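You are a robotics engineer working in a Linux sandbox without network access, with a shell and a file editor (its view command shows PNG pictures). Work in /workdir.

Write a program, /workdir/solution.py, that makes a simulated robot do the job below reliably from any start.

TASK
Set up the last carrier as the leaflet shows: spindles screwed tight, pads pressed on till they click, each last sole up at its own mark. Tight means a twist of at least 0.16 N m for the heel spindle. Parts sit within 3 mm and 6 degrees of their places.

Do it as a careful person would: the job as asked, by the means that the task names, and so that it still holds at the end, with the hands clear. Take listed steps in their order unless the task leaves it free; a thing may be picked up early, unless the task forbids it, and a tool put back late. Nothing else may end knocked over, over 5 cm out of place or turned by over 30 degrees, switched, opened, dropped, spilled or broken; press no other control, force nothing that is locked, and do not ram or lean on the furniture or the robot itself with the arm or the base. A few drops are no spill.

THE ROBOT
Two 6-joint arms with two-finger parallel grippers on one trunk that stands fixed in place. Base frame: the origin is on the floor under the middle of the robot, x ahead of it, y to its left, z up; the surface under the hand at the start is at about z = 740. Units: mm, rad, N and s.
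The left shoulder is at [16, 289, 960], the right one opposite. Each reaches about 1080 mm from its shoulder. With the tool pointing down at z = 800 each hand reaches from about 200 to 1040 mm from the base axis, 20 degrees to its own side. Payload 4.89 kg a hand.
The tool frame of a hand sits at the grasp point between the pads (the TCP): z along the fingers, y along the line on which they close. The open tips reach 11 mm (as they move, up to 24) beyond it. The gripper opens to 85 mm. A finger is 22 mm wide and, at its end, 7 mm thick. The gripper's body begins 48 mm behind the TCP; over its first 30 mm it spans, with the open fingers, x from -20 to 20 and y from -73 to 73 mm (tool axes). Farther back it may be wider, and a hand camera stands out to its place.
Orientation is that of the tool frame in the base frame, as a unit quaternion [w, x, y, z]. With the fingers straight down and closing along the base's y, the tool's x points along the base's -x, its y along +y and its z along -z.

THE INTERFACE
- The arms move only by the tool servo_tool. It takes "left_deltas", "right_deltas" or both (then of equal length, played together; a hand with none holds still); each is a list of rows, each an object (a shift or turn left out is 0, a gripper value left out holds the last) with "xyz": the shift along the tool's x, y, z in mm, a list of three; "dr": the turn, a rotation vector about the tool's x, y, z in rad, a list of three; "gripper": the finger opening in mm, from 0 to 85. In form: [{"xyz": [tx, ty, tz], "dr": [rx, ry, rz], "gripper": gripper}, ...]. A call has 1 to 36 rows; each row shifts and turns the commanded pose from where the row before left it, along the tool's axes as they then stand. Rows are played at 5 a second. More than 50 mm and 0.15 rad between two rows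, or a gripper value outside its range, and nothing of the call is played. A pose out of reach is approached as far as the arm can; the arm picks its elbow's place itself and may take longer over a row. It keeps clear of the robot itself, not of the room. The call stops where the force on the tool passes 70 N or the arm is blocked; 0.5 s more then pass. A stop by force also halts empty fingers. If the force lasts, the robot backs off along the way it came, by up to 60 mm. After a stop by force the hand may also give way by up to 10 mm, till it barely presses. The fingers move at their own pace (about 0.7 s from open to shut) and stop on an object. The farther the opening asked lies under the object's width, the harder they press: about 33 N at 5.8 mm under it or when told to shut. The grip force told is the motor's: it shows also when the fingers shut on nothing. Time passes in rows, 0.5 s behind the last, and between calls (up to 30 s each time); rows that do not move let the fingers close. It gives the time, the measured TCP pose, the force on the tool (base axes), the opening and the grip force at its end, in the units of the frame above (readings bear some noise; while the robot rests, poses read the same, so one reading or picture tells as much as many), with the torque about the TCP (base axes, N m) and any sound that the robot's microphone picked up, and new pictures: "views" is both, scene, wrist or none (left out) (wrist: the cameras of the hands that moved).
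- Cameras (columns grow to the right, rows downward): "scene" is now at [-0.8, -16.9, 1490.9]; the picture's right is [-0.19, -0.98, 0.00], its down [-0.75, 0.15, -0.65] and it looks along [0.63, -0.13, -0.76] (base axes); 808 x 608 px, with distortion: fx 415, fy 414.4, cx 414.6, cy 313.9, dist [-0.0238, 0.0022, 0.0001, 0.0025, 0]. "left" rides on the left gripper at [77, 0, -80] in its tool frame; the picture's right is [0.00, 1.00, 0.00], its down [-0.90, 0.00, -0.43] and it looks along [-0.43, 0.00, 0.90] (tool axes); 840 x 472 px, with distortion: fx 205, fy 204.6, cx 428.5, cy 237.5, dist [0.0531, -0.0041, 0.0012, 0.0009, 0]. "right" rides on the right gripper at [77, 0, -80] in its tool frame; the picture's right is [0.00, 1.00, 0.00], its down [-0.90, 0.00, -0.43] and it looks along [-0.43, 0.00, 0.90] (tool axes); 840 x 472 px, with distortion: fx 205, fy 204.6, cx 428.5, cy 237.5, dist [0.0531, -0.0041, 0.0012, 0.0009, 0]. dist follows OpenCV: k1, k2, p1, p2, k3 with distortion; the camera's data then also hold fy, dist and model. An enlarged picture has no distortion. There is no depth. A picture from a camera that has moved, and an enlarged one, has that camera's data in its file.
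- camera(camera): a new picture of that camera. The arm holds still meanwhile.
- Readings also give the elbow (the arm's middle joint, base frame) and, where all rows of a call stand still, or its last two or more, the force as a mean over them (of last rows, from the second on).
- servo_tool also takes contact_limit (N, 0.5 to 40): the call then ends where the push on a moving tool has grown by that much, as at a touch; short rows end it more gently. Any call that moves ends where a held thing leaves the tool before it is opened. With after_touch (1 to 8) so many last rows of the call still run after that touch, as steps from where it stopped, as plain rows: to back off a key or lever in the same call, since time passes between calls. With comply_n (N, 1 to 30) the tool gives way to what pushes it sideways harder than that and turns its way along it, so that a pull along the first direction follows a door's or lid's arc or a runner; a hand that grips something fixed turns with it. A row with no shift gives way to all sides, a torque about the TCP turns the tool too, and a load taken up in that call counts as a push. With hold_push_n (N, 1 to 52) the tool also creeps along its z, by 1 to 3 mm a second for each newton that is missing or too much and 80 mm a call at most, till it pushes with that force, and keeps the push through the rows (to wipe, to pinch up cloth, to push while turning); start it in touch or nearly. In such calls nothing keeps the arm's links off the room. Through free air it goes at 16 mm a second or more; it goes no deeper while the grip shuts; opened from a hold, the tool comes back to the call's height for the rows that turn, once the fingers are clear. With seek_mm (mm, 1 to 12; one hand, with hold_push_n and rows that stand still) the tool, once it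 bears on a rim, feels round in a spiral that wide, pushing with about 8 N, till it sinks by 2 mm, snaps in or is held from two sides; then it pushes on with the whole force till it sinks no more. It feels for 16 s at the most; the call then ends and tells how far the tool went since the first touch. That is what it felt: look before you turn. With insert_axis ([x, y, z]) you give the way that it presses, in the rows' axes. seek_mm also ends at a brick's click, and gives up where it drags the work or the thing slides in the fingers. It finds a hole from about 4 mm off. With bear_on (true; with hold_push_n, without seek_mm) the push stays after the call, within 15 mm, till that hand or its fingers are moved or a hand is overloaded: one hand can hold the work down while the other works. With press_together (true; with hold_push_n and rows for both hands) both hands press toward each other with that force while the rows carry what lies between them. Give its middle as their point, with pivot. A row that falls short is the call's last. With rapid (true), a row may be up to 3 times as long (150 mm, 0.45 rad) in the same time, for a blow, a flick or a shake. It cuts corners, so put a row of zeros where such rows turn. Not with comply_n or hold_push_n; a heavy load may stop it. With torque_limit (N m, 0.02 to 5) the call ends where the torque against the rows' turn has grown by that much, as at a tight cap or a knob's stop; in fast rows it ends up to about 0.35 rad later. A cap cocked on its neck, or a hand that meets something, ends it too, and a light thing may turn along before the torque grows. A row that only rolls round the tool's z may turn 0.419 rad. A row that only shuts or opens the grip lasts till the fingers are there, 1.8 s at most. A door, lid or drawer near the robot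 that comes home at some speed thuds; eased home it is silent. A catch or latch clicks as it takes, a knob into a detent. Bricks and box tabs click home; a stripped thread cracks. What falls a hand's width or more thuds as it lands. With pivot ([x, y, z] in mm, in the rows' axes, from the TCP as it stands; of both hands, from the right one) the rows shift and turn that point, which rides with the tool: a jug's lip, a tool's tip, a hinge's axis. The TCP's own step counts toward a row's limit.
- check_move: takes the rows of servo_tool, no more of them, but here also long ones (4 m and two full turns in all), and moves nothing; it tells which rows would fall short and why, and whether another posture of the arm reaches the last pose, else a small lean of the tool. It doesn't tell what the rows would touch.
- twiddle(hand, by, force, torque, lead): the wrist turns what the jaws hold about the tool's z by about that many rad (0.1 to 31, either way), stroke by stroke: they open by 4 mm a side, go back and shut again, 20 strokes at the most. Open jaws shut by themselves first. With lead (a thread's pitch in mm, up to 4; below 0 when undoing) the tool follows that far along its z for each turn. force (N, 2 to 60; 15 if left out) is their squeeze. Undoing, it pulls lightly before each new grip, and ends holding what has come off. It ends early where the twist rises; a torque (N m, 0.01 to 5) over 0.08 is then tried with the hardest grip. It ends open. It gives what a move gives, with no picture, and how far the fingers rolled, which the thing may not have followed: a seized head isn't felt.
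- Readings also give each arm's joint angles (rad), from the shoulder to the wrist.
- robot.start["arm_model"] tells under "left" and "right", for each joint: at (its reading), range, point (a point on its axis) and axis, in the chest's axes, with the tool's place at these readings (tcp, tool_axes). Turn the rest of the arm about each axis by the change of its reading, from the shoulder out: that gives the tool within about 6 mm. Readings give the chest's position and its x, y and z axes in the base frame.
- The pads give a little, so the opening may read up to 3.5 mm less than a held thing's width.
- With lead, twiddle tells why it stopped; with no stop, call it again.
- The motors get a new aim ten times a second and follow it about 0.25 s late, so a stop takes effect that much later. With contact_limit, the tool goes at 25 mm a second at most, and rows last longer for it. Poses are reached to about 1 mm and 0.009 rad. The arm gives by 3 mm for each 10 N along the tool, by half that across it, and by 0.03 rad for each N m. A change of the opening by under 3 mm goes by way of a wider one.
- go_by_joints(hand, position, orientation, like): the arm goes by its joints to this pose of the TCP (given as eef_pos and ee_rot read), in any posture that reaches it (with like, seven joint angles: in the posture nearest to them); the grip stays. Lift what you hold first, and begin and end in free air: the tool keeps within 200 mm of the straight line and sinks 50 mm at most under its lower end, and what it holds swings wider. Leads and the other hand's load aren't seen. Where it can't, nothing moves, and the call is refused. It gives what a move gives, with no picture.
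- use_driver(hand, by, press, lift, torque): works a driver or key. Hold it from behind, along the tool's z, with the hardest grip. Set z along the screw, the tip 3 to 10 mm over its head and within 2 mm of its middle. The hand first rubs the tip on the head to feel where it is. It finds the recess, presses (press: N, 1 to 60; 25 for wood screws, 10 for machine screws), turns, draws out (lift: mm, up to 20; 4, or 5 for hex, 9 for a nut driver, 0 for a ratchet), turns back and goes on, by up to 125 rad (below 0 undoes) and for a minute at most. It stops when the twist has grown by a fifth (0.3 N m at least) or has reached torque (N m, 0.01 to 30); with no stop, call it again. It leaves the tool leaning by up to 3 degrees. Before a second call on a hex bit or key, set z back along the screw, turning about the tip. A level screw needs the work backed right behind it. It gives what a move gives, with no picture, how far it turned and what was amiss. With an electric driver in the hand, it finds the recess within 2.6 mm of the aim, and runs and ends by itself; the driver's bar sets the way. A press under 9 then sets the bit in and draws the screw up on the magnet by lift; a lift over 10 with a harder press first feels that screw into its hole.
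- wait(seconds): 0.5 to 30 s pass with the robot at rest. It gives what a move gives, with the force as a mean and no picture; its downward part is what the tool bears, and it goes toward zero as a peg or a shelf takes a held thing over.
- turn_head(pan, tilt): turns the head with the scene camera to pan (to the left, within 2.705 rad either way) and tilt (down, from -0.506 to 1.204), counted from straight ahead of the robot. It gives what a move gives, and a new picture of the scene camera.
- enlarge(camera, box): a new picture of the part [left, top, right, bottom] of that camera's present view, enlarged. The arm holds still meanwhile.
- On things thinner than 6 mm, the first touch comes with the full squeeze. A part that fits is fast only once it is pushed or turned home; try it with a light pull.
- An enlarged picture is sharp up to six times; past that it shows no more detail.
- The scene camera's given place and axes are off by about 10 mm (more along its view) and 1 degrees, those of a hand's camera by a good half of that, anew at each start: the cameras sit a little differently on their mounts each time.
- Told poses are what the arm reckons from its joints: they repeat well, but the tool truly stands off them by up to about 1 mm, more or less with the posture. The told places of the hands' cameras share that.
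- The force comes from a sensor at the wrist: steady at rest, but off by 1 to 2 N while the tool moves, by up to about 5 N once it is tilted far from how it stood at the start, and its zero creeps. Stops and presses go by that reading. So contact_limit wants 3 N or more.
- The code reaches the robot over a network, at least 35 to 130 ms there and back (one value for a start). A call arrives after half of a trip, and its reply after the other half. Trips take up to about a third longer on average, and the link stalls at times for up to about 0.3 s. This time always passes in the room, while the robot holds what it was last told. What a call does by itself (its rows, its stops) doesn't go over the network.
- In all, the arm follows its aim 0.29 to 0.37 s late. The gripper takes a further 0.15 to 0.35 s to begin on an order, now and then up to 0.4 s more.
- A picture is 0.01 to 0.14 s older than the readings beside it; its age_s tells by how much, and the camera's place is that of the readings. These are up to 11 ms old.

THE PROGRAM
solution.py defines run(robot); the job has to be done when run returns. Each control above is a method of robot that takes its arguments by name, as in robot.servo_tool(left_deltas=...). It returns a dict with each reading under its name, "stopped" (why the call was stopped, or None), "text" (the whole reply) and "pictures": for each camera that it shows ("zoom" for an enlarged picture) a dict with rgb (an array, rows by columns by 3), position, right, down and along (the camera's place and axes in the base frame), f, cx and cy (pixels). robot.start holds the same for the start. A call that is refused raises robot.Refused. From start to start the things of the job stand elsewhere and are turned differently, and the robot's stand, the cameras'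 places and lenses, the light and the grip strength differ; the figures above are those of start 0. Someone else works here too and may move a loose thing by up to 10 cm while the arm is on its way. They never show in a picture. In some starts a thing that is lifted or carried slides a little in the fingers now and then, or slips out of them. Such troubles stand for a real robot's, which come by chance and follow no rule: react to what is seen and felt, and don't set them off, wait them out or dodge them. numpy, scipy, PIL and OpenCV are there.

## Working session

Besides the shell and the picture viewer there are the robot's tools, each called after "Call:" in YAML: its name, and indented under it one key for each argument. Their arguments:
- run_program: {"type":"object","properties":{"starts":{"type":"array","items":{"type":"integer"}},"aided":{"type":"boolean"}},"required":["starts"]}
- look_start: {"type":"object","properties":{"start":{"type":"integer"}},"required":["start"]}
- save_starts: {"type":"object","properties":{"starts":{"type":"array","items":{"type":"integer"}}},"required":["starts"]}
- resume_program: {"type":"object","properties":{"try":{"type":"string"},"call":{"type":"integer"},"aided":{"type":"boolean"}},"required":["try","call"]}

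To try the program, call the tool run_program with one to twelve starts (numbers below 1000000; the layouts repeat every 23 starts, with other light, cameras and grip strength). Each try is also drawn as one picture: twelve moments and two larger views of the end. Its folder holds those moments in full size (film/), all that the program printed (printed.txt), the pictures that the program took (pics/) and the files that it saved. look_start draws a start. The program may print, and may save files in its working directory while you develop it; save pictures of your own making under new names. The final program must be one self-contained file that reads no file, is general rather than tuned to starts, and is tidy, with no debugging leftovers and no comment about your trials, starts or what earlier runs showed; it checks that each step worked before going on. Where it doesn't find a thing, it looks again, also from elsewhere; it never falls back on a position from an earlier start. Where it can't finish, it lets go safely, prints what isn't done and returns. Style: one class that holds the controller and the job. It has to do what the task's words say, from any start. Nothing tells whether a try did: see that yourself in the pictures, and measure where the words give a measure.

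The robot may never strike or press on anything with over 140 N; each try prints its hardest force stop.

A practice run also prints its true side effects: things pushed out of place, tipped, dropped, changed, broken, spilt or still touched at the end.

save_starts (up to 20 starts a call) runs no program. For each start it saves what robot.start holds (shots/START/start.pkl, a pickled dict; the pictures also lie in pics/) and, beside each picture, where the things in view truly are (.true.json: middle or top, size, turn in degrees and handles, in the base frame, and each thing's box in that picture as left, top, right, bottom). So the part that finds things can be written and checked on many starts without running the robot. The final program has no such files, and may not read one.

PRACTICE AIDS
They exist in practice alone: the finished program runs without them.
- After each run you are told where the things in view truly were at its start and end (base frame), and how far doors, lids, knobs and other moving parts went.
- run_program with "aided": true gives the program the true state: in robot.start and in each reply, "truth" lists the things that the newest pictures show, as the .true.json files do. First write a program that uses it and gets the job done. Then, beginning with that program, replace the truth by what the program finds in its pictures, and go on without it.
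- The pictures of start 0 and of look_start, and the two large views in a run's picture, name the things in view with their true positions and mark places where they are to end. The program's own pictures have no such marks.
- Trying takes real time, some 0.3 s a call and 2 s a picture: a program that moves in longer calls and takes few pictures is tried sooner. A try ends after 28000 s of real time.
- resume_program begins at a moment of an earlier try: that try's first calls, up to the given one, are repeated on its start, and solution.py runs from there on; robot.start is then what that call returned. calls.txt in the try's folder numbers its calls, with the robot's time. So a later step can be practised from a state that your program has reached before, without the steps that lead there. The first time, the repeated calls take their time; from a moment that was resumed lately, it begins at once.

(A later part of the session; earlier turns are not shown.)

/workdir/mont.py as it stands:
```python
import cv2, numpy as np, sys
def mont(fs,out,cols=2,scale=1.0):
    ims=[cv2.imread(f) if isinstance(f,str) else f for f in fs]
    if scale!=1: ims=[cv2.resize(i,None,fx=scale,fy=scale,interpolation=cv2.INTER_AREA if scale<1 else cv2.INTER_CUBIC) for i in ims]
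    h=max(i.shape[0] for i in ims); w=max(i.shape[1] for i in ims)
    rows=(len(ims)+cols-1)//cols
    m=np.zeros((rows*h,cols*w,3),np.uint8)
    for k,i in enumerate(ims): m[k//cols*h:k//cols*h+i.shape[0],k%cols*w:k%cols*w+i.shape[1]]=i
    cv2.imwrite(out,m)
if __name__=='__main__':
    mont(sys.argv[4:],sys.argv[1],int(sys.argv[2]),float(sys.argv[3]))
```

```bash
cd /workdir && sed -n 331,600p src/p5_parts.py; cat src/p7_job.py src/p9_end.py
```

```text
        if large and (self.tcp(hand) - T)[2, 3] > 20:
            self.swing_back(hand, T)
        self.let_go(hand, place, placed=False)
        if large and abs(T[2, 1]) > 0.6:
            self.move(hand, self.tcp(hand) @ pose(p=-65 * UP), step=6)
        self.rise(hand, 60)

    def swing_back(self, hand, T):
        """Lowers a last that has swung down in the fingers to the tool pose T, rolling it over its low end."""
        last, points = self.load[hand], self.obstacles()
        lever = inv(last.in_hand)[0, 3] - BALANCE
        ahead = level(heading(lever * (T @ last.in_hand)[:3, 0]))

        def arc():
            height = max(0, (self.tcp(hand) - T)[2, 3])
            radius = max(75 + abs(lever), height + 5)
            return [(radius * (np.cos(angle) - 1) - 27 * angle) * ahead + radius * np.sin(angle) * UP
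                    for angle in np.linspace(np.arcsin(height / radius), 0, 10)]

        starts = [shifted(T, arc()[0] * [share, share, 1]) for share in (1, 0.7, 0.4)]
        for start in [start for start in starts if self.lifting(hand, start, points) < np.inf][:1]:
            self.rise(hand, 8)
            self.move(hand, shifted(start, 8 * UP), step=8)
            self.feel(hand, shifted(start, -30 * UP), 6, step=3)
        for _ in range(5):
            way = [shifted(self.tcp(hand), spot - arc()[0]) for spot in arc()]
            self.servo(hand, self.rows(way, 5, 1), contact_limit=12)
            if arc()[0][2] < 20:
                break
            self.move(hand, shifted(self.tcp(hand), 5 * ahead))

    def seen_at(self, part, T, view):
        """Whether the view shows a part that was set near T; its pose then is the one seen."""
        last = part.kind == 'last'
        anchor = apply(T, part.thimble if last else np.zeros(3))
        slack = [2, 2, 3, 0.03, 0.02, 0.15] if last else [2, 2, 0.05, 0.001, 0.001, 0.01]
        fits = []
        for rise, pitch in ((0, 0), (12, 0.08), (25, 0.13)) if last else ((0, 0),):
            part.pose = shifted(turned(T, -pitch * self.plate[:3, 0], anchor), rise * UP)
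            quality = self.fit(part, [view], slack, 12 if last else 3, pose(p=anchor + rise * UP))
            if np.linalg.norm((apply(part.pose @ inv(T), anchor) - anchor)[:2]) < (8 if last else 3):
                fits.append((quality, part.pose))
            if fits and fits[-1][0] > 0.85:
                break
        quality, seen = max(fits, key=lambda fit: fit[0], default=(0, T))
        found = quality > (0.55 if last else 0.45)
        part.pose = seen if found else T
        return found

    def confirm(self, part):
        """Backs away from a part that was set, and looks whether it sits on its seat."""
        hand = part.hand
        self.rise(hand, max(0, part.grip[2, 3] + 65 - self.tcp(hand)[2, 3]))
        if not self.seen_at(part, part.seat, self.view_of(hand, part)):
            raise RuntimeError(f'the {part.kind} is not seen on its seat')

    def fetch(self, kind, seat):
        """Gets a free part of that kind into a hand that can set it on the seat, a stray one first."""
        for _ in range(8):
            for hand, part in self.load.items():
                if part is not None:
                    return hand, part
            free = [part for part in self.resting() if part.kind == kind and not part.placed]
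            cost, hand, T, part = cheapest((cost + 3 * (part.source is None), hand, T, part)
                                           for part in free for cost, hand, T in [self.plan(part, seat)])
            if cost < np.inf:
                self.pick(hand, part, T)
                continue
            way = next(filter(None, (self.plan_turn(part, seat) for part in free)), None)
            if way is None:
                break
            if self.pick(way.giver, way.part, way.grip):
                self.lay_down(way.giver, way.place @ way.part.in_hand)
        raise RuntimeError(f'no {kind} can be brought there')

    # ---------------------------------------------------------------- spindles

    def stroke(self, hand, T, seat, points):
        """How far the tool can go clockwise round the seat's axis from T."""
        boxes = hand_boxes(KINDS['spindle'].opening)
        for angle in np.arange(0, 6.1, 0.15):
            ahead = turned(T, -(angle + 0.15) * UP, seat[:3, 3])
            if not self.reachable(hand, ahead, margin=0.04) or self.clearance([ahead], boxes, points) < 3:
                return angle
        return angle

    def turning_rows(self, hand, seat, angle, feed):
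        """Rows that take the tool clockwise round the seat's axis and down by feed mm a turn."""
        T = self.tcp(hand)
        upright = T[2, 2] < -0.9995
        count = int(np.ceil(abs(angle) / (0.41 if upright else 0.14)))
        step = angle / count
        if upright:
            return [{'dr': [0, 0, step], 'xyz': [0, 0, feed * step / 2 / np.pi]}] * count
        screw = pose(rot(-step * UP), -feed * step / 2 / np.pi * UP)
        return self.rows((T, seat @ screw @ inv(seat) @ T), 50, 0.15) * count

    def engage(self, hand, T):
        """Starts the held spindle's thread, which shows in that it then resists a light pull."""
        part = self.load[hand]
        points, misses = self.obstacles(), []
        while len(misses) < 12:
            spot = self.likeliest(T, misses)
            self.move(hand, shifted(spot, (part.depth + 4) * UP), step=4)
            free = self.force(hand)[2]
            if not self.feel(hand, shifted(spot, 4 * UP), 4, step=1.5):
                raise RuntimeError('the spindle does not meet the plate')
            seat = pose(p=apply(self.tcp(hand) @ part.in_hand, [0, 0, 0]) * [1, 1, 0])
            angle = self.stroke(hand, self.tcp(hand), seat, points)
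            press = {'xyz': (-1.2 * UP @ self.tcp(hand)[:3, :3]).tolist()}
            self.servo(hand, [press] + self.turning_rows(hand, seat, angle, 0.8 * PITCH))
            low = self.tcp(hand)
            self.servo(hand, [{'xyz': (1.2 * UP @ low[:3, :3]).tolist()}] * 3)
            if self.force(hand)[2] < free - 3:
                self.servo(hand, [{'xyz': (-2.4 * UP @ low[:3, :3]).tolist()}, STILL])
                return
            misses += [spot[:3, 3]] * 2
            self.move(hand, shifted(low, 6 * UP))
            self.servo(hand, self.turning_rows(hand, seat, -angle, 0) + [STILL])
        raise RuntimeError('the thread does not catch')

    def screw_home(self, spindle):
        """Runs a started spindle down, stroke by stroke, and tightens it."""
        hand, seat, points, (height, ahead) = spindle.hand, spindle.seat, self.obstacles(spindle), spindle.pinch
        options = []
        for lean, yaw in itertools.product(LEANS[:7], AROUND):
            T = downward(seat[:3, 3] + (spindle.pose[2, 3] + height) * UP, yaw, lean) @ pose(p=-ahead * UP)
            if self.reachable(hand, T, shifted(T, 10 * UP), margin=0.04) and cheapest(options)[0] > -5.5:
                options.append((abs(lean) - self.stroke(hand, T, seat, points), T))
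        cost, start = cheapest(options)[:2]
        if cost > -1:
            raise RuntimeError('no room to turn the spindle')
        angle = self.stroke(hand, start, seat, points)
        if max(tilt(start), tilt(self.tcp(hand))) > 0.03:
            self.rise(hand, 25)
            self.travel(hand, shifted(start, 10 * UP))
        else:
            self.wind_back(hand, seat, start)
        self.move(hand, start, step=5)
        for _ in range(int(55 / angle) + 1):
            if not self.gripping(spindle, self.fingers(hand, spindle.width - 3.5) - 1.5):
                raise RuntimeError('the spindle is not between the fingers')
            tight = self.servo(hand, self.turning_rows(hand, seat, angle, PITCH), torque_limit=0.1)['stopped']
            sunk = min(self.wound(hand, start) / (2 * np.pi) * PITCH, spindle.pose[2, 3] + 0.5)
            start, spindle.pose = shifted(start, -sunk * UP), shifted(spindle.pose, -sunk * UP)
            self.fingers(hand, spindle.width + 9)
            self.wind_back(hand, seat, start)
            self.move(hand, start, step=5)
            if spindle.pose[2, 3] < (5 if tight else 0) and self.tighten(hand, spindle, seat):
                return self.confirm(spindle)
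        raise RuntimeError('the spindle does not get tight')

    def wound(self, hand, start):
        """How far the tool has gone round clockwise from the start."""
        return (heading(start[:3, 1]) - heading(self.tcp(hand)[:3, 1]) + 0.08) % (2 * np.pi) - 0.08

    def wind_back(self, hand, seat, start):
        if self.wound(hand, start) > 0.05:
            self.servo(hand, self.turning_rows(hand, seat, -self.wound(hand, start), 0))

    def tighten(self, hand, part, seat):
        """Twists with the hardest grip, step by step; tells whether the twist came up."""
        zero = np.mean([self.servo(hand, [STILL])[hand + '_moment'][2] for _ in range(3)])
        start = self.tcp(hand)
        self.fingers(hand, part.width - 12)
        twists = [0.]
        while len(twists) < 22 and np.mean(twists[-2:]) < 0.27:
            rows = self.turning_rows(hand, seat, 0.02 if max(twists) > 0.1 else 0.04, PITCH)
            twists.append(self.servo(hand, rows + [STILL])[hand + '_moment'][2] - zero)
            if len(twists) > 8 and max(twists) < 0.1:
                break
        self.fingers(hand, part.width + 9)
        if np.mean(sorted(twists)[-3:]) > 0.21 or np.mean(twists[-2:]) >= 0.27:
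            return True
        self.move(hand, start)
        return False

    def set_spindle(self, column):
        hole = new_part('hole', self.plate @ pose(p=[column, SPINDLE_ROW, 0]))
        hand, spindle = self.fetch('spindle', hole.pose)
        self.engage(hand, self.line_up(hand, hole, np.eye(4)))
        held = self.tcp(hand) @ spindle.in_hand
        self.let_go(hand, pose(p=(hole.pose + held)[:3, 3] * [0.5, 0.5, 0]))
        spindle.pose = shifted(spindle.seat, (spindle.depth - 1) * UP)
        return spindle

    # ---------------------------------------------------------------- posts, pads and the tag

    def set_post(self, column):
        hole = new_part('hole', self.plate @ pose(p=[column, POST_ROW, 0]))
        hand, _ = self.fetch('post', hole.pose)
        return self.drop_in(hand, hole, np.eye(4))

    def placed_at(self, kind, x, y):
        for part in self.parts:
            if part.kind == kind and part.placed and np.linalg.norm((inv(self.plate) @ part.pose)[:2, 3] - [x, y]) < 20:
                return part
        raise RuntimeError(f'its {kind} is missing')

    def set_pad(self, column):
        post = self.placed_at('post', column, POST_ROW)
        shoulder = pose(p=post.profile[1][1] * UP)
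        hand, _ = self.fetch('pad', post.pose @ shoulder)
        T = self.line_up(hand, post, shoulder)
        self.insert(hand, T, 3)
        if not self.clicked():
            self.press(hand, T, 16)
        return self.let_go(hand, post.pose @ shoulder)

    def click_home(self, pad):
        """Presses on a pad that has not clicked yet."""
        top = apply(pad.seat, pad.profile[-1][1] * UP)
        if not self.clicked() and not self.press_on(pad.hand, top, (22, 35), lambda _: self.clicked()):
            raise RuntimeError('the pad did not click')
        self.confirm(pad)

    def clicked(self):
        return 'click' in self.sounds or 'snap' in self.sounds

    def press_on(self, hand, point, forces, done):
        """Presses on a point with the tips of the shut fingers, harder each time, till done(tips' height)."""
        T = self.tcp(hand)
        tips = apply(T, corners(hand_boxes(0)[[0, 4]]))
        lowest = tips[tips[:, 2] < tips[:, 2].min() + 1.5].mean(0)
        T = shifted(T, point - lowest)
        self.rise(hand, max(0, T[2, 3] + 40 - self.tcp(hand)[2, 3]))
        self.move(hand, shifted(T, (self.tcp(hand) - T)[2, 3] * UP), grip=0)
        for force in forces:
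            self.feel(hand, shifted(T, -20 * UP), force, step=2)
            if done((self.tcp(hand) - T)[2, 3]):
                break
        else:
            force = None
        self.rise(hand, 20)
        self.fingers(hand, 60)
        return force is not None

    def set_tag(self):
        slot = new_part('slot', self.plate @ pose(p=SLOT))
        hand, _ = self.fetch('tag', shifted(slot.pose, SLOT_TOP * UP))
        return self.drop_in(hand, slot, pose(p=SLOT_TOP * UP))

    def check_tag(self, tag):
        """Looks at the tag's face to see whether it stands upright on the bottom of the slot."""
        self.rise(tag.hand, max(0, tag.grip[2, 3] + 65 - self.tcp(tag.hand)[2, 3]))
        turn = heading(tag.seat[:3, 1]) + 0.4 * np.sin(2 * len(self.troubles))
        view = self.view_from_above(apply(tag.seat, tag.middle), 190, 200, turn, 130)
        twins = [moved(tag, tag.seat @ pose(rot(lean * EY), 15 * abs(lean) * UP)) for lean in (0, 0.3, -0.3)]
        cost, seen = cheapest((-self.fit(twin, [view], [2, 1, 2, 0.03, 0.1, 0.01], 4, tag.seat), twin.pose)
                              for twin in twins)
        if -cost < 0.55:
            raise RuntimeError('the tag is not seen in the slot')
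        if abs(rotvec(inv(tag.seat) @ seen)[1]) > 0.08 or (seen - tag.seat)[2, 3] > 3:
            tag.pose, tag.placed = seen, False
            raise RuntimeError('the tag does not sit right')

    # ---------------------------------------------------------------- the job

    def put_back(self, into_rack=True):
        """Sets down what a hand holds where it was taken from; a last that is sole up, where there is room."""
        for hand, part in [(hand, part) for hand, part in self.load.items() if part]:
            if part.kind == 'last' and hand != part.way.giver:
                grips = [(0, hand, inv(part.in_hand))]
                ways = self.landings(part, grips, 10) or self.landings(part, grips, 0, (0.6, 0.3, 0))
                if not ways:
                    raise RuntimeError('there is no room to lay the last down')
                self.lay_down(hand, ways[0].place)
                part.lost = True
            elif into_rack and part.stub[1] and part.source[2, 2] > 0.99:
                self.drop_in(hand, Record(kind='rack', pose=part.source), np.eye(4)).placed = False
                self.rise(hand, 60)
            else:
                self.lay_down(hand, part.source)

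    def free_hands(self):
        """Notes what has slipped out of the fingers, and draws the hands back from the work and each other."""
        for hand in sorted(HANDS, key=lambda hand: self.load[hand] is not None):
            part, T = self.load[hand], self.tcp(hand)
            if part is not None and not self.gripping(part, self.fingers(hand, part.width - 12)):
                part.pose, part.lost, self.load[hand] = T @ part.in_hand, True, None
            if self.load[hand] is None and not self.parked(hand):
                self.fingers(hand, self.opening(hand) + 16)
            if T[2, 3] < 170 or self.load[hand] is None and self.load[OTHER[hand]] and not self.parked(hand):
                away = UP if T[2, 3] < 170 else -T[:3, 2]
                self.servo(hand, self.rows((T, shifted(T, 80 * away)), 5, 1), contact_limit=15)

    def take_stock(self, part):
        """Sorts things out after a trouble; tells whether the part, if one was set, is still in its place."""
        self.free_hands()
        if any(self.load.values()) and len(self.troubles) % 3 and AWKWARD not in self.troubles[-1]:
            return False
        self.put_back()
        self.follow_plate()
        if part is not None and part.placed:
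            view = self.view_from_above(apply(part.pose, part.middle), 260, 400, len(self.troubles))
            part.lost = not self.seen_at(part, part.pose, view)
        for stray in self.parts:
            if stray.lost:
                self.search(stray)
        if part is not None and part.placed:
            self.hover(part.hand, part.grip, 60, 60)
        return part is not None and part.placed

    def attempt(self, bring, finish):
        """Brings a part to its seat and finishes it there, taking stock and going on after a trouble."""
        self.troubles, self.plate_checked, part = [], False, None
        while True:
            try:
                if not (self.troubles and self.take_stock(part)):
                    part = bring()
                return finish(part)
            except self.mishaps as trouble:
                self.troubles.append(str(trouble))
                if len(self.troubles) == 10 or self.troubles[-5:].count(str(trouble)) == 5:
                    raise

    def steps(self):
        """The leaflet's steps as (name, bring, finish)."""
        rows = (('heel spindle', self.set_spindle, self.screw_home), ('toe post', self.set_post, self.confirm),
                ('toe pad', self.set_pad, self.click_home))
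        return ([(f'{name} {number}', partial(bring, column), finish)
                 for name, bring, finish in rows for number, column in enumerate(COLUMNS, 1)]
                + [('lot tag', self.set_tag, self.check_tag)]
                + [(f'last {number}', self.set_last, self.seat_last) for number in range(1, 5)]
                + [(f'check at mark {number}', partial(self.revisit, column), self.seat_last)
                   for number, column in enumerate(COLUMNS, 1)])

    def prepare(self):
        self.find_plate()
        self.survey(self.calibrate('left') + self.calibrate('right'))

    def withdraw(self):
        """Puts down what the hands still hold, and takes them away from the bench."""
        chores = [self.free_hands, self.put_back, partial(self.put_back, into_rack=False)]
        for chore in chores + [partial(self.park, hand) for hand in HANDS]:
            try:
                chore()
            except self.mishaps as trouble:
                print(f'While withdrawing: {trouble}.')

    def work(self):
        steps = self.steps()
        try:
            self.prepare()
            while steps:
                self.attempt(*steps[0][1:])
                steps.pop(0)
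            print('The carrier is set up.')
        except self.mishaps as trouble:
            print(f'Stopped because {trouble}. Not done: {", ".join(step[0] for step in steps)}.')
        self.withdraw()


def run(robot):
    LastCarrierJob(robot).work()
```

```bash
cd /workdir && cat src/p4_survey.py src/p3_fit.py
```

```text
    # ---------------------------------------------------------------- finding the parts

    def view_from_above(self, point, distance, span, turn=0., aside=0.):
        """Takes a free hand's camera over the point, or so far aside; turn is that of the picture's long side."""
        points, boxes = self.obstacles(), hand_boxes(85)
        for sight in np.outer([distance, distance + 80, distance + 160], [0, -0.33, 0.94]):
            options = []
            for hand, lean, yaw, side in itertools.product(HANDS, LEANS[::2] + LEANS[3::4], AROUND[::2], {aside, -aside}):
                T = downward([0, 0, 0], yaw, lean)
                T = shifted(T, point + side * level(turn) - apply(T @ self.mount[hand], sight))
                if self.load[hand] is None and self.headroom(T, boxes) > 120:
                    cost = abs(lean) + 0.4 * abs(np.cos(yaw - turn)) + 0.15 * self.parked(hand) + self.strain(hand, T)
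                    options.append((cost, hand, T))
            for cost, hand, T in sorted(options, key=lambda option: option[0]):
                if cost < np.inf and min(self.clearance([T], boxes, points), self.arm_room(hand, [T], points)) > 20:
                    self.park(OTHER[hand])
                    self.travel(hand, T, grip=85)
                    return self.look(hand, point, span)
        raise RuntimeError('no camera gets over that place')

    def bench_views(self):
        """Views that cover the bench, then further ones from other places."""
        for spots, turn in ((((-345, -10), (-330, -130), (-110, -140), (110, -140), (330, -130), (345, -10)), 0),
                            (((-380, 20), (-300, -150), (0, -60), (300, -150), (380, 20)), 0.8),
                            (((-420, -80), (-170, 40), (0, -180), (170, 40), (420, -80)), -0.8),
                            (((-380, 150), (-120, 120), (120, 120), (380, 150)), 0)):
            yield [self.view_from_above(np.array([x, y, 0.]), 390, 660, turn) for x, y in spots]

    def grounded(self, part, view):
        """The part's pose, moved along the line of sight till it rests on the plate, the mat or the table."""
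        middle = apply(part.pose, part.middle)
        ray = middle - view.pose[:3, 3]
        floor = self.floor(middle) if outside(middle, *MAT_EDGES) > 12 else max(self.floor(middle), MAT)
        height = middle[2] - skin(part, part.pose)[:, 2].min()
        if part.kind == 'last' and abs(part.pose[2, 2] - np.cos(LYING_ROLL)) < 0.06:
            height = LYING_HEIGHT
        return shifted(part.pose, ray / ray[2] * (floor + height - middle[2]))

    def settle(self, part, views, reach=4.):
        """Fits a part that rests on the bench, starting from its present pose."""
        if part.kind == 'last':
            return self.settle_last(part, views, 4 * reach)
        if fallen(part):
            part.pose = self.grounded(part, views[-1])
            free = [5, 0.1, 0.1] if len(views) > 1 else [0.05, 0.001, 0.001]
            return self.fit(part, views, [5, 5, *free, 0.15], reach)
        if part.kind != 'pad':
            return self.fit(part, views, [5, 5, 0.05, 0.001, 0.001, 0.1 if part.kind == 'tag' else 0.001], reach)
        before = np.cross(UP, part.pose[:3, 2]) * np.sign(part.pose[2, 2])
        leans = [before] * int(np.linalg.norm(before) > 0.2) + [np.zeros(3)]
        part.pose = pose(p=apply(part.pose, part.middle) - part.middle)
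        spot, best = apply(self.grounded(part, views[-1]), part.middle), None
        for lean in leans + [0.5 * level(angle) for angle in AROUND[::4]]:
            leaning = lean.any()
            part.pose = pose(rot(lean), spot - 3 * leaning * UP) @ pose(p=-part.middle)
            slack = [5, 5, 0.3, 0.15, 0.15, 0.001] if leaning else [5, 5, 0.05, 0.001, 0.001, 0.001]
            quality = self.fit(part, views, slack, reach) - 0.06 * (leaning and lean is not before)
            if best is None or quality > best[0]:
                best = quality, part.pose
            if best[0] > 0.9:
                break
        part.pose = best[1]
        if self.shows_hole(part, views[-1]):
            part.pose = part.pose @ pose(rot(np.pi * EX), 2 * part.middle)
            self.fit(part, views, [2, 2, 0.05, 0.001, 0.001, 0.001], 2)
        return best[0]

    def settle_last(self, last, views, reach):
        """Fits a last on the bench; one that has been handled may have come to rest at any slant."""
        last.pose = self.grounded(last, views[-1])
        quality = self.fit(last, views, [15, 15, 0.3, 0.01, 0.01, 0.2], reach)
        if last.source is None or quality > 0.85:
            return quality
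        twin = moved(last, last.pose)
        for share in (1, 0.6, 0.3):
            better = self.fit(twin, views, [15, 15, 6, 0.2, 0.2, 0.2], share * reach)
        if better > quality + 0.08:
            last.pose, quality = twin.pose, better
        return quality

    @staticmethod
    def shows_hole(pad, view):
        """Whether the upper face of the pad has the hole in it that belongs underneath."""
        rings = lathe([(2.5, pad.profile[-1][1]), (9, pad.profile[-1][1])])
        inner, outer = sample(view.rgb[..., 0], project(view, apply(pad.pose, rings[[0, -1]])))
        return np.percentile(inner, 40) < 0.7 * np.percentile(outer, 30)

    def explained(self, part, view):
        """Whether something known covers the middle of this part in the view."""
        middle = apply(part.pose, part.middle)
        near = 7.5 * view.f / np.linalg.norm(middle - view.pose[:3, 3])
        known = self.resting(part) + ([] if part.colour else [new_part('slot', self.plate @ pose(p=SLOT))])
        return any(np.linalg.norm(project(view, apply(other.pose, other.edges.at)) - project(view, middle),
                                  axis=1).min() < near for other in known)

    def rests(self, part, anyhow):
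        """The ways in which a part stands at the start and, with anyhow, those in which it may have fallen."""
        if part.kind == 'last':
            yield [rolled(part, (0, 0), yaw, side * LYING_ROLL) for yaw in AROUND for side in (1, -1)]
            for roll in (0, np.pi, 0.85, -0.85, 2.4, -2.4) if anyhow else ():
                yield [rolled(part, (0, 0), yaw, roll) for yaw in AROUND]
            return
        turns = AROUND[:12] - np.pi / 2 if part.kind == 'tag' else [0.]
        yield [pose(rot(yaw * UP), part.stored * UP) for yaw in turns]
        if anyhow:
            yield [pose(rot(yaw * UP) @ rot(np.pi / 2 * EX), (MAT + part.width / 2) * UP) for yaw in AROUND]

    def sightings(self, model, view, anyhow):
        """Likely (quality, part, view) of parts like the model that the view shows and that are not yet known."""
        for rests in self.rests(model, anyhow):
            tried = []
            for T in self.scan(model, view, rests, 8. if model.kind == 'last' else 2.):
                part, middle = moved(model, T), apply(T, model.middle)
                if middle[1] > LEAFLET[1] and abs(middle[0]) < LEAFLET[0] + 40:
                    continue
                most = 4 if anyhow and model.kind == 'last' else 12
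                if len(tried) < most and all(np.linalg.norm(middle - other) > part.middle[2] + 8 for other in tried):
                    tried.append(middle)
                    if not self.explained(part, view):
                        yield self.settle(part, [view]), part, view

    def borne_out(self, part, view):
        """Whether a close view from another side agrees with the view that the part was sighted in."""
        middle, size = apply(part.pose, part.middle), np.ptp(part.rings, axis=(0, 1)).max()
        self.visited.append(middle)
        along = part.pose[:3, 2] if fallen(part) else middle - view.pose[:3, 3]
        close = self.view_from_above(middle, 210 + size / 2, 2.2 * size + 80, heading(along) + np.pi / 2, 110)
        self.settle(part, [view, close])
        middle = apply(part.pose, part.middle)
        return (self.fit(part, [close], RIGID, 2) > 0.55 and self.has_colour(part, close)
                and middle[2] > self.floor(middle) + 0.15 * part.width)

    def discover(self, views, anyhow=False):
        """Finds lost parts in the views, the clearest first; tells whether none is left."""
        for kind, colour in (('last', 'yellow'), ('last', 'blue'), ('pad', 'red'), ('tag', 'orange'),
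                             ('spindle', 'yellow'), ('post', None)):
            lost = [part for part in self.parts if part.lost and (part.kind, part.colour) == (kind, colour)]
            seen = [sighting for view in views if lost for sighting in self.sightings(lost[0], view, anyhow)]
            most = len(self.visited) + len(lost) + 3
            for quality, part, view in sorted(seen, key=lambda sighting: -sighting[0]):
                if not lost or quality < 0.5 or not self.has_colour(part, view) or self.explained(part, view):
                    continue
                middle = apply(part.pose, part.middle)
                sure = quality > (0.7 if colour else 0.85) and not fallen(part) and self.floor(middle) < 0
                visits = sum(np.linalg.norm(middle - spot) < 10 for spot in self.visited)
                if sure or visits < 2 and len(self.visited) < most and self.borne_out(part, view):
                    vars(lost.pop(0)).update(pose=part.pose, lost=False)
        return not any(part.lost for part in self.parts)

    def read_feet(self, views):
        """Reads which last is for which foot and which mark names which; tells whether all was legible."""
        lasts = [part for part in self.parts if part.kind == 'last']
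        flank = grid((-60, 0), (-15, 48), 0.5)[..., [0, 2, 1]]
        letters = [self.ink(views, apply(last.pose, flank + 18 * np.sign(last.pose[2, 1]) * EY)) for last in lasts]
        marks = []
        for x in COLUMNS:
            label = grid((x - 22, MARK_ROW - 11), (x + 22, MARK_ROW + 11), 2)
            colours = np.concatenate([sample(view.rgb, project(view, label)) for view in views])
            marks.append(Record(colour=max(LAST_SCALE, key=lambda colour: tint(colours, colour).sum()), column=x,
                                ink=self.ink(views, grid((x + 1, MARK_ROW - 12), (x + 23, MARK_ROW + 12), 0.5))))
        if None in letters + [mark.ink for mark in marks]:
            return False
        for last, letter in zip(lasts, letters):
            last.ink = letter
        for colour, things in itertools.product(LAST_SCALE, (lasts, marks)):
            pair = sorted((thing for thing in things if thing.colour == colour), key=lambda thing: thing.ink)
            if len(pair) != 2:
                return False
            pair[0].foot, pair[1].foot = 'LR'
        for last in lasts:
            vars(last).update(vars(new_part('last', last.pose, last.colour, last.foot)))
            self.settle(last, views, 1.5)
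            last.column = next(mark.column for mark in marks if (mark.colour, mark.foot) == (last.colour, last.foot))
        return True

    def survey(self, views):
        """Finds all parts, and notes the racks that they stand in."""
        for fresh in self.bench_views():
            views = views + fresh
            if self.discover(fresh) and self.read_feet(views):
                break
        else:
            raise RuntimeError('not all parts and marks were made out')
        for kind in ('spindle', 'post'):
            feet = [part.pose[:3, 3] * [1, 1, 0] for part in self.parts if part.kind == kind]
            a, b = max(itertools.combinations(feet, 2), key=lambda ends: np.linalg.norm(ends[1] - ends[0]))
            rack = block(np.linalg.norm(b - a) / 2 + 20, 18, MAT, RACK_TOP)
            self.fixtures.append(apply(pose(rot(heading(b - a) * UP), (a + b) / 2), rack))
        self.fixtures += [apply(part.pose, block(28, 12, MAT - HOLDER_TOP, 0))
                          for part in self.parts if part.kind == 'tag']

    def review(self, view):
        """Takes those loose parts for lost that the view should show and does not."""
        for part in self.resting():
            twin_lost = any(other.lost and (other.kind, other.colour) == ('last', part.colour) for other in self.parts)
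            if (not part.placed and not twin_lost and self.in_sight(view, skin(part, part.pose)).mean() > 0.9
                    and not self.explained(part, view) and self.settle(moved(part, part.pose), [view]) < 0.35):
                part.lost = True

    def search(self, part):
        """Looks for a part that is no longer where it was, near that place first."""
        part.lost, part.placed, self.visited = True, False, []
        spot = np.r_[np.clip(part.pose[:2, 3], BENCH[0] + 100, BENCH[1] - 100), 0]
        near = ([self.view_from_above(spot, 330, 600, turn, 90)] for turn in (0, 1.2))
        for views in itertools.chain(near, self.bench_views()):
            self.review(views[0])
            if self.discover(views, anyhow=True):
                return
        if part.lost:
            raise RuntimeError(f'a {part.kind} was not found again')

    def follow_plate(self):
        """Looks whether the plate still lies where it did, and shifts all that is on it if not."""
        view = self.view_from_above(self.plate[:3, 3], 420, 760)
        plate, slack = new_part('plate', self.plate), [8, 8, 0.01, 0.001, 0.001, 0.05]
        quality = self.fit(plate, [view], slack, 8)
        if quality < 0.5:
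            turns = [self.plate @ pose(rot(turn * UP)) for turn in np.linspace(-0.4, 0.4, 17)]
            others = [moved(plate, T) for T in self.scan(plate, view, turns, 6.)[:6]]
            better, other = cheapest((-self.fit(other, [view], slack, 10), other) for other in others)[:2]
            plate = other if -better > max(0.65, quality + 0.25) else moved(plate, self.plate)
        shift, self.plate_checked = plate.pose @ inv(self.plate), True
        if np.linalg.norm(apply(plate.pose, HOLES) - apply(self.plate, HOLES), axis=1).max() > 3:
            self.plate = plate.pose
            for part in self.parts:
                if part.placed:
                    part.pose, part.seat, part.grip = shift @ part.pose, shift @ part.seat, shift @ part.grip

    # ---------------------------------------------------------------- matching parts to pictures

    @staticmethod
    def in_sight(view, points):
        """Which points lie within the view and behind neither hand."""
        pixels, local = project(view, points), apply(inv(view.pose), points)
        free = (local[:, 2] > 20) & (pixels > 3).all(1) & (pixels < np.array(view.rgb.shape[1::-1]) - 4).all(1)
        for tool, boxes in view.screens:
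            start, eye = apply(inv(tool), local)[:, None, None], inv(tool)[:3, 3]
            shares = (boxes[:8] + [[-0.5], [0.5]] - start) / (eye - start + 1e-9)
            free &= ~(shares.min(2).max(2).clip(0) < shares.max(2).min(2).clip(None, 1)).any(1)
        return free

    def contour(self, part, T, view):
        """The part's edges as the view shows them: points, directions across them and lengths."""
        edges = part.bare if T[2, 2] < 0.9 else part.edges
        ray = apply(inv(T), view.pose[:3, 3]) - edges.at
        one, two = ((ray * normal).sum(1) > 0 for normal in (edges.one, edges.two))
        keep = (one != two) | (one & edges.sharp & (part.kind != 'last'))
        ray = ray[keep] / np.linalg.norm(ray[keep], axis=1, keepdims=True)
        outward, run = (edges.one + edges.two)[keep], edges.run[keep]
        across = np.where(edges.sharp[keep, None], np.cross(run, ray), np.cross(np.cross(ray, outward), ray))
        across *= np.sign((across * outward).sum(1, keepdims=True))
        across /= np.linalg.norm(across, axis=1, keepdims=True) + 1e-9
        return Record(at=apply(T, edges.at[keep]), across=across @ T[:3, :3].T, outer=(one != two)[keep],
                      length=np.abs((run * np.cross(across, ray)).sum(1)))

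    def contrast(self, part, edge, inner, outer):
        """How much the colours on the two sides of each edge point look like the part's edge."""
        step = np.linalg.norm(inner - outer, axis=-1) / (np.linalg.norm(inner + outer, axis=-1) / 2 + 30)
        if part.kind in ('pad', 'last'):
            within, beyond = tint(inner, part.colour), tint(outer, part.colour)
            step *= np.where(edge.outer[:, None], (within - beyond).clip(0), within * beyond)
        return np.nan_to_num(step)

    def fit(self, part, views, slack, reach=6., axes=None):
        """Draws the part onto its edges in the views and gives the share of them that is seen.

        slack tells how far it may shift along and turn about the axes, reach how far to search.
        """
        pivot = pose(p=apply(part.pose, part.middle)) if axes is None else axes
        start, x, stiffness = inv(pivot) @ part.pose, np.zeros(6), np.diag(1 / np.square(slack))
        for span in np.geomspace(reach, 1.2, 9):
            normal, pull, seen, total = stiffness.copy(), -stiffness @ x, 0., 1e-6
            for view in views:
                edge = self.contour(part, part.pose, view)
                length = edge.length * self.in_sight(view, edge.at)
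                pixel = np.linalg.norm(pivot[:3, 3] - view.pose[:3, 3]) / view.f
                offsets, gap = np.linspace(-1, 1, 25) * (span + pixel), max(0.6, 1.3 * pixel, span / 6)
                sides = [sample(view.rgb, project(view, edge.at[:, None] + (offsets + side)[:, None]
                                                  * edge.across[:, None])) for side in (-gap, gap)]
                strength = self.contrast(part, edge, *sides)
                peak = (strength * np.exp(-0.5 * (offsets / offsets[-1]) ** 2)).argmax(1)
                top = strength[np.arange(len(peak)), peak]
                ridge = (strength - 0.7 * top[:, None]).clip(1e-9) * (np.abs(offsets - offsets[peak, None]) <= gap)
                miss = (ridge * offsets).sum(1) / ridge.sum(1)
                found = length * np.minimum(top / 0.1, 1) ** 2 * (peak % 24 > 0)
                weight = found / (1 + (2.5 * miss / offsets[-1]) ** 2) ** 2 / (0.3 + pixel) ** 2 / 5
                across = edge.across @ pivot[:3, :3]
                slopes = np.c_[across, np.cross(apply(inv(pivot), edge.at) - x[:3], across)]
                normal += slopes.T @ (slopes * weight[:, None])
                pull += slopes.T @ (weight * miss)
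                seen += found[np.abs(miss) < 0.5 + pixel].sum()
                total += max(length.sum(), 0.4 * edge.length.sum())
            x += np.linalg.solve(normal, pull)
            part.pose = pivot @ twist(x) @ start
        return seen / total

    def has_colour(self, part, view):
        if not part.colour:
            return True
        hull = cv2.convexHull(project(view, apply(part.pose, part.edges.at)).astype(np.int32))
        inside = cv2.fillConvexPoly(np.zeros(view.rgb.shape[:2], np.uint8), hull, 1) > 0
        return inside.any() and tint(view.rgb[inside], part.colour).mean() > part.share

    def scan(self, part, view, rests, step):
        """Poses, the likeliest first, at which the view may show the part in one of its ways of resting."""
        hits, tile = [], 20 * step
        shifts = grid((-tile / 2,) * 2, (tile / 2 - step,) * 2, step).reshape(-1, 3)
        near = cv2.blur(tint(view.rgb, part.colour), (25, 25)) if part.colour else None
        for spot in grid(*TABLE_TOP + tile / 2, tile).reshape(-1, 3):
            around = spot + shifts + apply(rests[0], part.middle)[2] * UP
            visible = self.in_sight(view, around)
            if part.colour:
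                visible &= sample(near, project(view, around)[None])[0] > part.share / 3
            for rest in rests if visible.any() else ():
                T = shifted(rest, spot - apply(rest, part.middle) * [1, 1, 0])
                edge = self.contour(part, T, view)
                picks = np.searchsorted(np.cumsum(edge.length), np.linspace(0, edge.length.sum(), 50)[1:-1])
                edge = Record(**{name: values[picks] for name, values in vars(edge).items()})
                points = edge.at[:, None] + shifts[visible]
                weight = self.in_sight(view, edge.at + shifts[visible].mean(0)) / len(picks)

                def score(direction):
                    sides = (sample(view.rgb, project(view, points + side * direction[:, None]))
                             for side in (-0.8 * step, 0.8 * step))
                    return weight @ np.minimum(self.contrast(part, edge, *sides) / 0.2, 1)

                scores = score(edge.across) - score(np.cross(edge.across, unit(view.pose[:3, 3] - T[:3, 3])))
                hits += [(scores[i], shifted(T, shifts[visible][i])) for i in np.flatnonzero(scores > 0.2)]
        return [T for _, T in sorted(hits, key=lambda hit: -hit[0])]

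    @staticmethod
    def ink(views, points):
        """How much of its outline's rectangle the letter in a patch of points fills; an R beats an L."""
        shares = []
        for view in views:
            grey = sample(view.rgb.max(2), project(view, points))
            if np.isnan(grey).any():
                continue
            for blob in blobs(grey < np.percentile(grey, (2, 70)).mean(), 60):
                x, y, w, h = blob.box
                sides = cv2.minAreaRect(np.argwhere(blob.labels == blob.index).astype(np.float32))[1]
                if (min(x, y) > 0 and x + w < grey.shape[1] and y + h < grey.shape[0]
                        and 21 < max(sides) < 55 and min(sides) > 0.42 * max(sides)):
                    shares.append(blob.area / (sides[0] + 1) / (sides[1] + 1))
                    break
        return np.median(shares) if shares else None
```

```bash
cd /workdir && ls; ls tries 2>/dev/null | tail -30; cat dev/wrap.py dev/d5.py dev/u.py dev/h7.py; cat lg
```

```text
__pycache__
build.sh
dev
job.py
k0.py
layout.py
lg
mont.py
pics
runs
shots
solution.py
src
start0


import pickle, time, traceback
np.set_printoptions(precision=2, suppress=True, linewidth=170)
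class Dev(LastCarrierJob):
    count = 0
    def log(self, *a):
        with open('log.txt', 'a') as f: print(f"{self.state['clock']:7.1f}", *a, file=f)
    def call(self, control, **kw):
        r = super().call(control, **kw); Dev.count += 1
        if r.get('truth'): self.truth = r['truth']
        if control == 'servo_tool':
            h = 'left' if 'left_deltas' in kw else 'right'; T = self.tcp(h)
            extra = [l[:200] for l in r['text'].split('\n') if not l.startswith(('left_', 'right_', 'chest', 'head', 'clock', 'truth')) and 'joints allow' not in l]
            import sys; who = [f.name for f in traceback.extract_stack()[:-1] if f.name not in ('servo', 'call')][-3:]
            self.log(Dev.count, '/'.join(who), h[0], len(kw[h + '_deltas']), {k: v for k, v in kw.items() if 'deltas' not in k} or '', T[:3, 3], 'F', (np.array(r.get(h + '_mean force', r[h + '_contact_force'])) @ self.frame[h][:3, :3]).round(1), 'M', (np.array(r[h + '_moment']) @ self.frame[h][:3, :3]), 'w', r[h + '_opening'], r[h + '_gripper_force'], *extra)
        return r
    def feasible(self, hand, poses):
        ok = super().feasible(hand, poses); Dev.count += 1
        if not ok: self.log(Dev.count, 'INFEASIBLE', hand, len(poses), poses[-1][:3, 3])
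        return ok
    def borne_out(self, part, view):
        m = apply(part.pose, part.middle); ok = super().borne_out(part, view); self.log(Dev.count, 'BORNE', part.kind, ok, m, apply(part.pose, part.middle), part.pose[:3, 2], f'{LastCarrierJob.fit(self, moved(part, part.pose), [self.last_view], RIGID, 2):.2f}'); return ok
    def look(self, camera, point=None, span=None):
        v = super().look(camera, point, span); who = '/'.join([f.name for f in traceback.extract_stack()[:-1]][-2:])
        d = {k: x for k, x in vars(v).items() if k != 'rgb'}; d['raw'] = cv2.imencode('.jpg', v.raw, [1, 97])[1]; d.update(who=who, point=point, gains=self.gains[camera], truth=getattr(self, 'truth', None), frame=self.frame[camera])
        pickle.dump(d, open(f'view_{Dev.count:04d}.pkl', 'wb')); self.log(Dev.count, 'look', camera, who); v.n = Dev.count; self.last_view = v
        return v
    def fit(self, part, views, slack, reach=6., axes=None):
        T0 = part.pose; q = super().fit(part, views, slack, reach, axes); who = [f.name for f in traceback.extract_stack()[:-1]]
        if 'discover' not in who and who[-1] != 'sight_load':
            self.log('  fit', who[-1], part.kind, f'{q:.2f}', part.pose[:3, 3], 'moved', apply(part.pose, part.middle) - apply(T0, part.middle), rotvec(part.pose @ inv(T0)))
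            self.fits.append((getattr(views[0], 'n', 0), who[-1], part.kind, part.colour, getattr(part, 'foot', None), part.pose, q)); pickle.dump(self.fits, open('fits.pkl', 'wb'))
        return q
    fits = []
    def sight_load(self, hand, views, *a, **k):
        q, T = super().sight_load(hand, views, *a, **k); part = self.load[hand]; start = part.in_hand
        self.log('  sight', traceback.extract_stack()[-2].name, part.kind, f'{q:.2f}', 'in tool', T[:3, 3], 'moved', apply(T, part.middle) - apply(start, part.middle), rotvec(T @ inv(start)))
        self.fits.append((getattr(views[0], 'n', 0), 'sight', part.kind, part.colour, getattr(part, 'foot', None), self.tcp(hand) @ T, q)); pickle.dump(self.fits, open('fits.pkl', 'wb'))
        return q, T
    def save(self, name):
        d = {k: v for k, v in vars(self).items() if k not in ('robot', 'state')}
        pickle.dump((Dev.count, d), open(f'state_{name}.pkl', 'wb')); self.log('SAVED', name, 'at call', Dev.count); print(name, Dev.count, round(self.state['clock']), end='; ')
    def restore(self, path):
        Dev.count, d = pickle.load(open(path, 'rb')); vars(self).update(d)
        for p in self.parts:
            n = new_part(p.kind, p.pose, p.colour, getattr(p, 'foot', None)); vars(p).update({k: v for k, v in vars(n).items() if k not in vars(p)})
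class Full(Dev):
    done = 0
    def call(self, control, **kw):
        if Dev.count > 1700: raise KeyboardInterrupt
        return super().call(control, **kw)
    def prepare(self):
        super().prepare(); self.save('0')
    def attempt(self, bring, finish):
        def guard(f):
            def g(*a):
                try: return f(*a)
                except Exception as e:
                    print(f'[step {self.done + 1} call {Dev.count}: {str(e)[:110]}]'); self.log('TROUBLE', traceback.format_exc()); raise
            return g
        self.take_stock = guard(partial(Dev.take_stock, self))
        try: super().attempt(guard(bring), guard(finish))
        finally: del self.take_stock
        self.done += 1; self.save(str(self.done))
    def search(self, part):
        self.log('SEARCH', part.kind, part.pose[:3, 3]); super().search(part); self.log('FOUND', part.pose[:3, 3], part.pose[:3, 2])
    def save(self, name):
        d = {k: v for k, v in vars(self).items() if k not in ('robot', 'state', 'mishaps', 'troubles', 'take_stock', 'last_view')}
        pickle.dump((Dev.count, d), open(f'state_{name}.pkl', 'wb')); self.log('SAVED', name, 'at call', Dev.count)
    def withdraw(self):
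        try:
            if not any(self.load.values()):
                for x in (-104, 104): self.view_from_above(np.array([x, 0, 60.]), 300, 420)
        except Exception as e: print('final views', e)
        super().withdraw()
def run(robot):
    j = Full(robot); t = time.time()
    try: j.work()
    except KeyboardInterrupt: print('budget')
    print('clock', round(j.state['clock']), 'wall', round(time.time() - t))
import sys, glob, pickle; sys.path[:0]=['/workdir']
from job import *
from mont import mont
np.set_printoptions(precision=2, suppress=True, linewidth=170)
def bgr(a): return np.ascontiguousarray(np.clip(a,0,255).astype(np.uint8)[...,::-1])
def fake(n=2):
    class R: start=pickle.load(open(f'/workdir/shots/{n}/start.pkl','rb')); Refused=NotImplementedError
    return LastCarrierJob(R)
def views(run,who='',lo=0,hi=9999):
    out=[]
    for f in sorted(glob.glob(f'/workdir/runs/{run}/view_*.pkl')):
        if not lo<=int(f[-8:-4])<=hi: continue
        v=Record(**pickle.load(open(f,'rb')))
        if who not in v.who: continue
        v.raw=cv2.imdecode(v.raw,1); v.rgb=cv2.GaussianBlur(v.raw.astype(np.float32),(0,0),0.7)*v.gains; v.n=int(f[-8:-4]); v.run=run; out.append(screens(v))
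    return out
def state(run,name):
    j=fake(2); vars(j).update(pickle.load(open(f'/workdir/runs/{run}/state_{name}.pkl','rb'))[1])
    return j
def dots(im,uv,c=(0,0,255),r=1):
    for u in np.reshape(uv,(-1,2)):
        if np.abs(u).max()<5000: cv2.circle(im,(int(round(u[0]*8)),int(round(u[1]*8))),r*8,c,1,cv2.LINE_AA,3)
    return im
def truthT(v,name):
    return [(t,apply(inv(v.frame),t['centre'])) for t in v.truth if name in t['name']]
def screens(v):
    v.screens=[(inv(v.pose)@inv(v.frame)@T,hand_boxes(o)) for T,o in v.hands.values()]; return v
def draw(im,j,part,v,c=(0,255,0),s=1):
    e=j.contour(part,part.pose,v); ok=j.in_sight(v,e.at)
    for p in project(v,e.at[ok])*s+(s-1)/2: cv2.circle(im,(int(round(p[0])),int(round(p[1]))),0,c,-1)
    return im
def crop(j,part,v,size=240,half=None):
    uv=project(v,apply(part.pose,part.rings.reshape(-1,3))); c=(uv.min(0)+uv.max(0))/2; h=half or np.ptp(uv,axis=0).max()*0.65+5; s=size/2/h
    M=np.array([[s,0,size/2-s*c[0]],[0,s,size/2-s*c[1]]]); im=cv2.warpAffine(bgr(v.rgb*(150/max(np.percentile(v.rgb,80),40))),M,(size,size),flags=cv2.INTER_CUBIC)
    e=j.contour(part,part.pose,v); ok=j.in_sight(v,e.at)
    for p in project(v,e.at[ok])@M[:,:2].T+M[:,2]: cv2.circle(im,(int(round(p[0])),int(round(p[1]))),0,(0,255,0),-1)
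    return im
def label(im,t): cv2.putText(im,t,(3,12),0,0.42,(255,255,255),1); return im
STANDS={13:(536,490,-90),15:(536,540,-90),16:(761,-139,-135),4:(765,-68,-135),0:(760,-146,-134),1:(797,-33,-135),2:(690,-68,-135),3:(832,-68,-135),5:(797,-104,-135),7:(486,490,-90),9:(726,-104,-135)}
def put(j,h,T):
    B=j.frame[h]@T; x,y,z,w=Rotation.from_matrix(B[:3,:3]).as_quat(); j.state[h+'_eef_pos']=B[:3,3]; j.state[h+'_ee_rot']=[w,x,y,z]
def bench(n,pads=((-206,-204),(-121,-204),(199,-157),(130,-177))):
    j=fake(); x,y,a=STANDS[n] if n in STANDS else n; j.frame={k:pose(rot(np.radians(a)*UP),[x,y,761]) for k in j.frame}; j.plate=np.eye(4); j.parts=[]
    for h in HANDS: put(j,h,j.parking_pose(h))
    for x in (260,320,380,440): j.parts+=[new_part('spindle',pose(p=[-x,-182,8])),new_part('post',pose(p=[x,-182,8]))]
    j.parts+=[new_part('pad',pose(p=[*p,-12])) for p in pads]+[new_part('tag',pose(p=[0,-182.5,2]))]
    for c,f,x in (('blue','L',-410),('yellow','L',-280),('blue','R',280),('yellow','R',410)): j.parts.append(new_part('last',np.eye(4),c,f)); j.parts[-1].pose=shifted(rolled(j.parts[-1],(x,4.5),np.radians(98 if f=="R" else 82),(-1 if f=="R" else 1)*LYING_ROLL),0.5*UP)
    for p,x in zip(j.parts[-4:],(52,-156,156,-52)): p.column=x
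    j.fixtures=[block(110,18,-12,8)+[s*350,-182,0] for s in (1,-1)]+[block(28,12,-12,2)+[0,-182,0]]
    return j
def desc(T): return f'tilt {np.arccos(-T[2,2].clip(-1,1)):.2f} yaw {np.degrees(heading(-T[:3,0])):.0f}'
from dry import *
def ready(n):
    j=dry(bench(n))
    for kind,y,z in (('spindle',SPINDLE_ROW,0),('post',POST_ROW,0),('pad',POST_ROW,63)):
        for p,c in zip([p for p in j.parts if p.kind==kind],COLUMNS): vars(p).update(pose=pose(p=[c,y,z]),placed=True)
    for p in j.parts:
        if p.kind=='tag': vars(p).update(pose=pose(p=SLOT+16*UP),placed=True)
    return j
def gap(j,hand,T,other): return (cdist(j.links(hand,T),j.links(OTHER[hand],other))-LINK_RADII-LINK_RADII[:,None]).min()
if __name__=='__main__':
  for n in sys.argv[1:]:
    j=ready(eval(n)); pl=j.pass_last; print(n)
    def pass_last(l):
        w=l.way; A=w.place@w.side; B=w.place@w.sole@pose(p=-80*UP); t=OTHER[w.giver]; P=j.parking_pose(t)
        out=[]
        for lift in (0,100,200):
            R=j.raised(t,B,B[2,3]+lift); 
            out.append(None if R is None else round(min(gap(j,t,T,A) for T in j.swing(t,j.raised(t,P,R[2,3]),R,45,.14)[0][::4])))
        print('\n  pass',w.giver,w.place[:3,3],np.degrees(heading(w.place[:3,0])).round(),'goal gap',gap(j,t,B,A).round(),out,end=' '); return pl(l)
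    j.pass_last=pass_last
    go(j,j.steps()[13:17]); print()
#!/usr/bin/env python3
import sys,re
run,a,b=sys.argv[1],int(sys.argv[2]),int(sys.argv[3]); pat=sys.argv[4] if len(sys.argv)>4 else ''; mom=len(sys.argv)>5
n=0
for l in open(f'/workdir/runs/{run}/log.txt'):
    m=re.match(r'\s*[\d.]+ (\d+) ',l)
    if m: n=int(m.group(1))
    if not a<=n<=b or not re.match(r'\s*[\d.]+ ',l): continue
    if pat.startswith('!'):
        if re.search(pat[1:],l): continue
    elif pat and not re.search(pat,l): continue
    l=re.sub(r'^\s*[\d.]+ ','',l.rstrip()); l=re.sub(r'\w+/(\w+/\w+) ',r'\1 ',l)
    l=re.sub(r'stopped in row (\d+) \(\w+ hand\): the force on the tool changed by as much as was asked.*?(?=heard|the \w+ tool went|$)',r'TOUCH\1 ',l)
    l=re.sub(r", 'insert_axis': \[.*?\]",'',l); l=l.replace("'contact_limit': ",'')
    if not mom: l=re.sub(r' M \[.*?\]','',l)
    l=re.sub(r'(-?\d+\.\d\d+)(?=[^\]]*\] F)',lambda m:f'{float(m.group(1)):.1f}',l)
    l=re.sub(r'-0\.(?=[ \]])','0',l); l=re.sub(r'(\d)\.(?=[ \]])',r'\1',l); l=re.sub(r' +',' ',l).replace('[ ','[').replace(' ]',']')
    print(l[:260])
```

```bash
cd /workdir && cat dev/dry.py; ls runs | tr '\n' ' '; grep -l "leant" runs/*/*.txt runs/*.txt 2>/dev/null | head; ls shots | tr '\n' ' '; ls shots/1 shots/1/pics
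```

```text
from u import *
import time, traceback
def dry(j, verbose=False):
    """kinematic stand-in for the robot"""
    j.path=0
    def servo(hand,rows,**lim):
        T=j.tcp(hand)
        for r in rows:
            T=T@pose(rot(r.get('dr',[0,0,0])),r.get('xyz',[0,0,0])); j.path+=0.2
            if 'gripper' in r:
                g=r['gripper']; tip=apply(T,12*UP)
                for p in j.parts:
                    at=apply(p.pose,p.pinch[0]*UP) if p.kind!='last' else None
                    if any(j.load[h] is p for h in HANDS) and (j.load[hand] is p or p.kind=='last' and np.linalg.norm(j.tcp(OTHER[hand])[:3,3]-tip)<120) or not p.lost and not j.holder(p) and (np.linalg.norm(at-tip)<20 if at is not None else np.linalg.norm(skin(p,p.pose)-tip,axis=1).min()<25 and g>30): g=max(g,p.width)
                j.state[hand+'_opening']=g
        put(j,hand,T); return {'stopped':None,hand+'_moment':[0,0,0]}
    j.servo=servo; j.feasible=lambda *a:True; j.force=lambda h:np.zeros(3)
    j.look=lambda cam,point=None,span=None: Record(pose=j.camera_pose(cam),camera=cam)
    j.fit=lambda *a,**k:0.95; j.has_colour=lambda *a:True; j.shows_hole=lambda *a:False; j.review=lambda v:None
    def engage(hand,T): put(j,hand,shifted(T,9*UP))
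    j.engage=engage; j.tighten=lambda *a:True; j.clicked=lambda:True
    def search(p): p.lost=False; p.placed=False; j.view_from_above(p.pose[:3,3]*[1,1,0],330,600)
    j.search=search
    feel=j.feel
    def fl(hand,goal,*a,**k):
        who=sys._getframe(1).f_code.co_name
        if who=='drop_in': put(j,hand,shifted(goal,12*UP)); return True
        return feel(hand,goal,*a,**k)
    j.feel=fl
    def press(hand,T,force): put(j,hand,shifted(j.tcp(hand),(T-j.tcp(hand))[2,3]*UP))
    j.press=press
    pick=j.pick
    def pk(hand,part,T):
        print(f'{hand[0]}{tilt(T):.1f}',end=''); return pick(hand,part,T)
    j.pick=pk
    lg=j.let_go
    def let_go(hand,T,placed=True):
        print(f'>{hand[0]}{tilt(j.tcp(hand)):.1f}',end=' '); return lg(hand,T,placed)
    j.let_go=let_go
    return j
def go(j,steps=None):
    for name,bring,finish in steps or j.steps():
        try: j.attempt(bring,finish)
        except Exception as e: print('\nFAIL',name,repr(e)); traceback.print_exc(limit=-3); break
        if j.troubles: print('\n TROUBLES',name,j.troubles)
if __name__=='__main__':
  for n in sys.argv[1:]:
    t=time.time(); j=dry(bench(eval(n))); print('stand',n,end=': '); go(j); j.withdraw(); print(f'| rows {j.path:.0f}s cpu {time.time()-t:.0f}s',flush=True)
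002_start1 003_start1 004_start2 005_start2 006_start2 007_start2 008_start2 009_start2 009_start3 009_start6 009_start8 010_start2 010_start3 010_start6 010_start8 011_start0 011_start3 011_start7 011_start9 012_start0 012_start33 012_start7 012_start9 013_start0 013_start3 013_start7 014_start0 014_start2 014_start3 014_start7 015_start3 016_start3 017_start2 018_start2 019_start0 019_start1 019_start10 019_start2 019_start3 019_start5 019_start7 019_start9 020_start2 021_start1 021_start10 021_start11 021_start2 021_start3 021_start4 021_start5 021_start6 021_start8 021_start9 022_start11 022_start2 022_start5 022_start6 023_start2 023_start6 023_start7 024_start23 024_start25 024_start26 024_start27 024_start28 024_start29 024_start30 024_start32 024_start33 024_start34 025_start2 025_start4 025_start6 025_start7 025_start9 026_start2 026_start4 026_start6 026_start7 026_start9 027_start24 027_start26 027_start28 027_start33 027_start49 028_start26 029_start26 030_start26 031_start12 031_start13 031_start14 031_start15 031_start16 031_start17 runs/019_start1/log.txt
runs/021_start1/log.txt
runs/022_start5/log.txt
runs/027_start24/log.txt
runs/027_start28/log.txt
0 1 10 11 2 3 4 5 6 7 8 9 shots/1:
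pics
start.pkl

shots/1/pics:
000_left.json
000_left.png
000_left.true.json
000_right.json
000_right.png
000_right.true.json
000_scene.json
000_scene.png
000_scene.true.json
```

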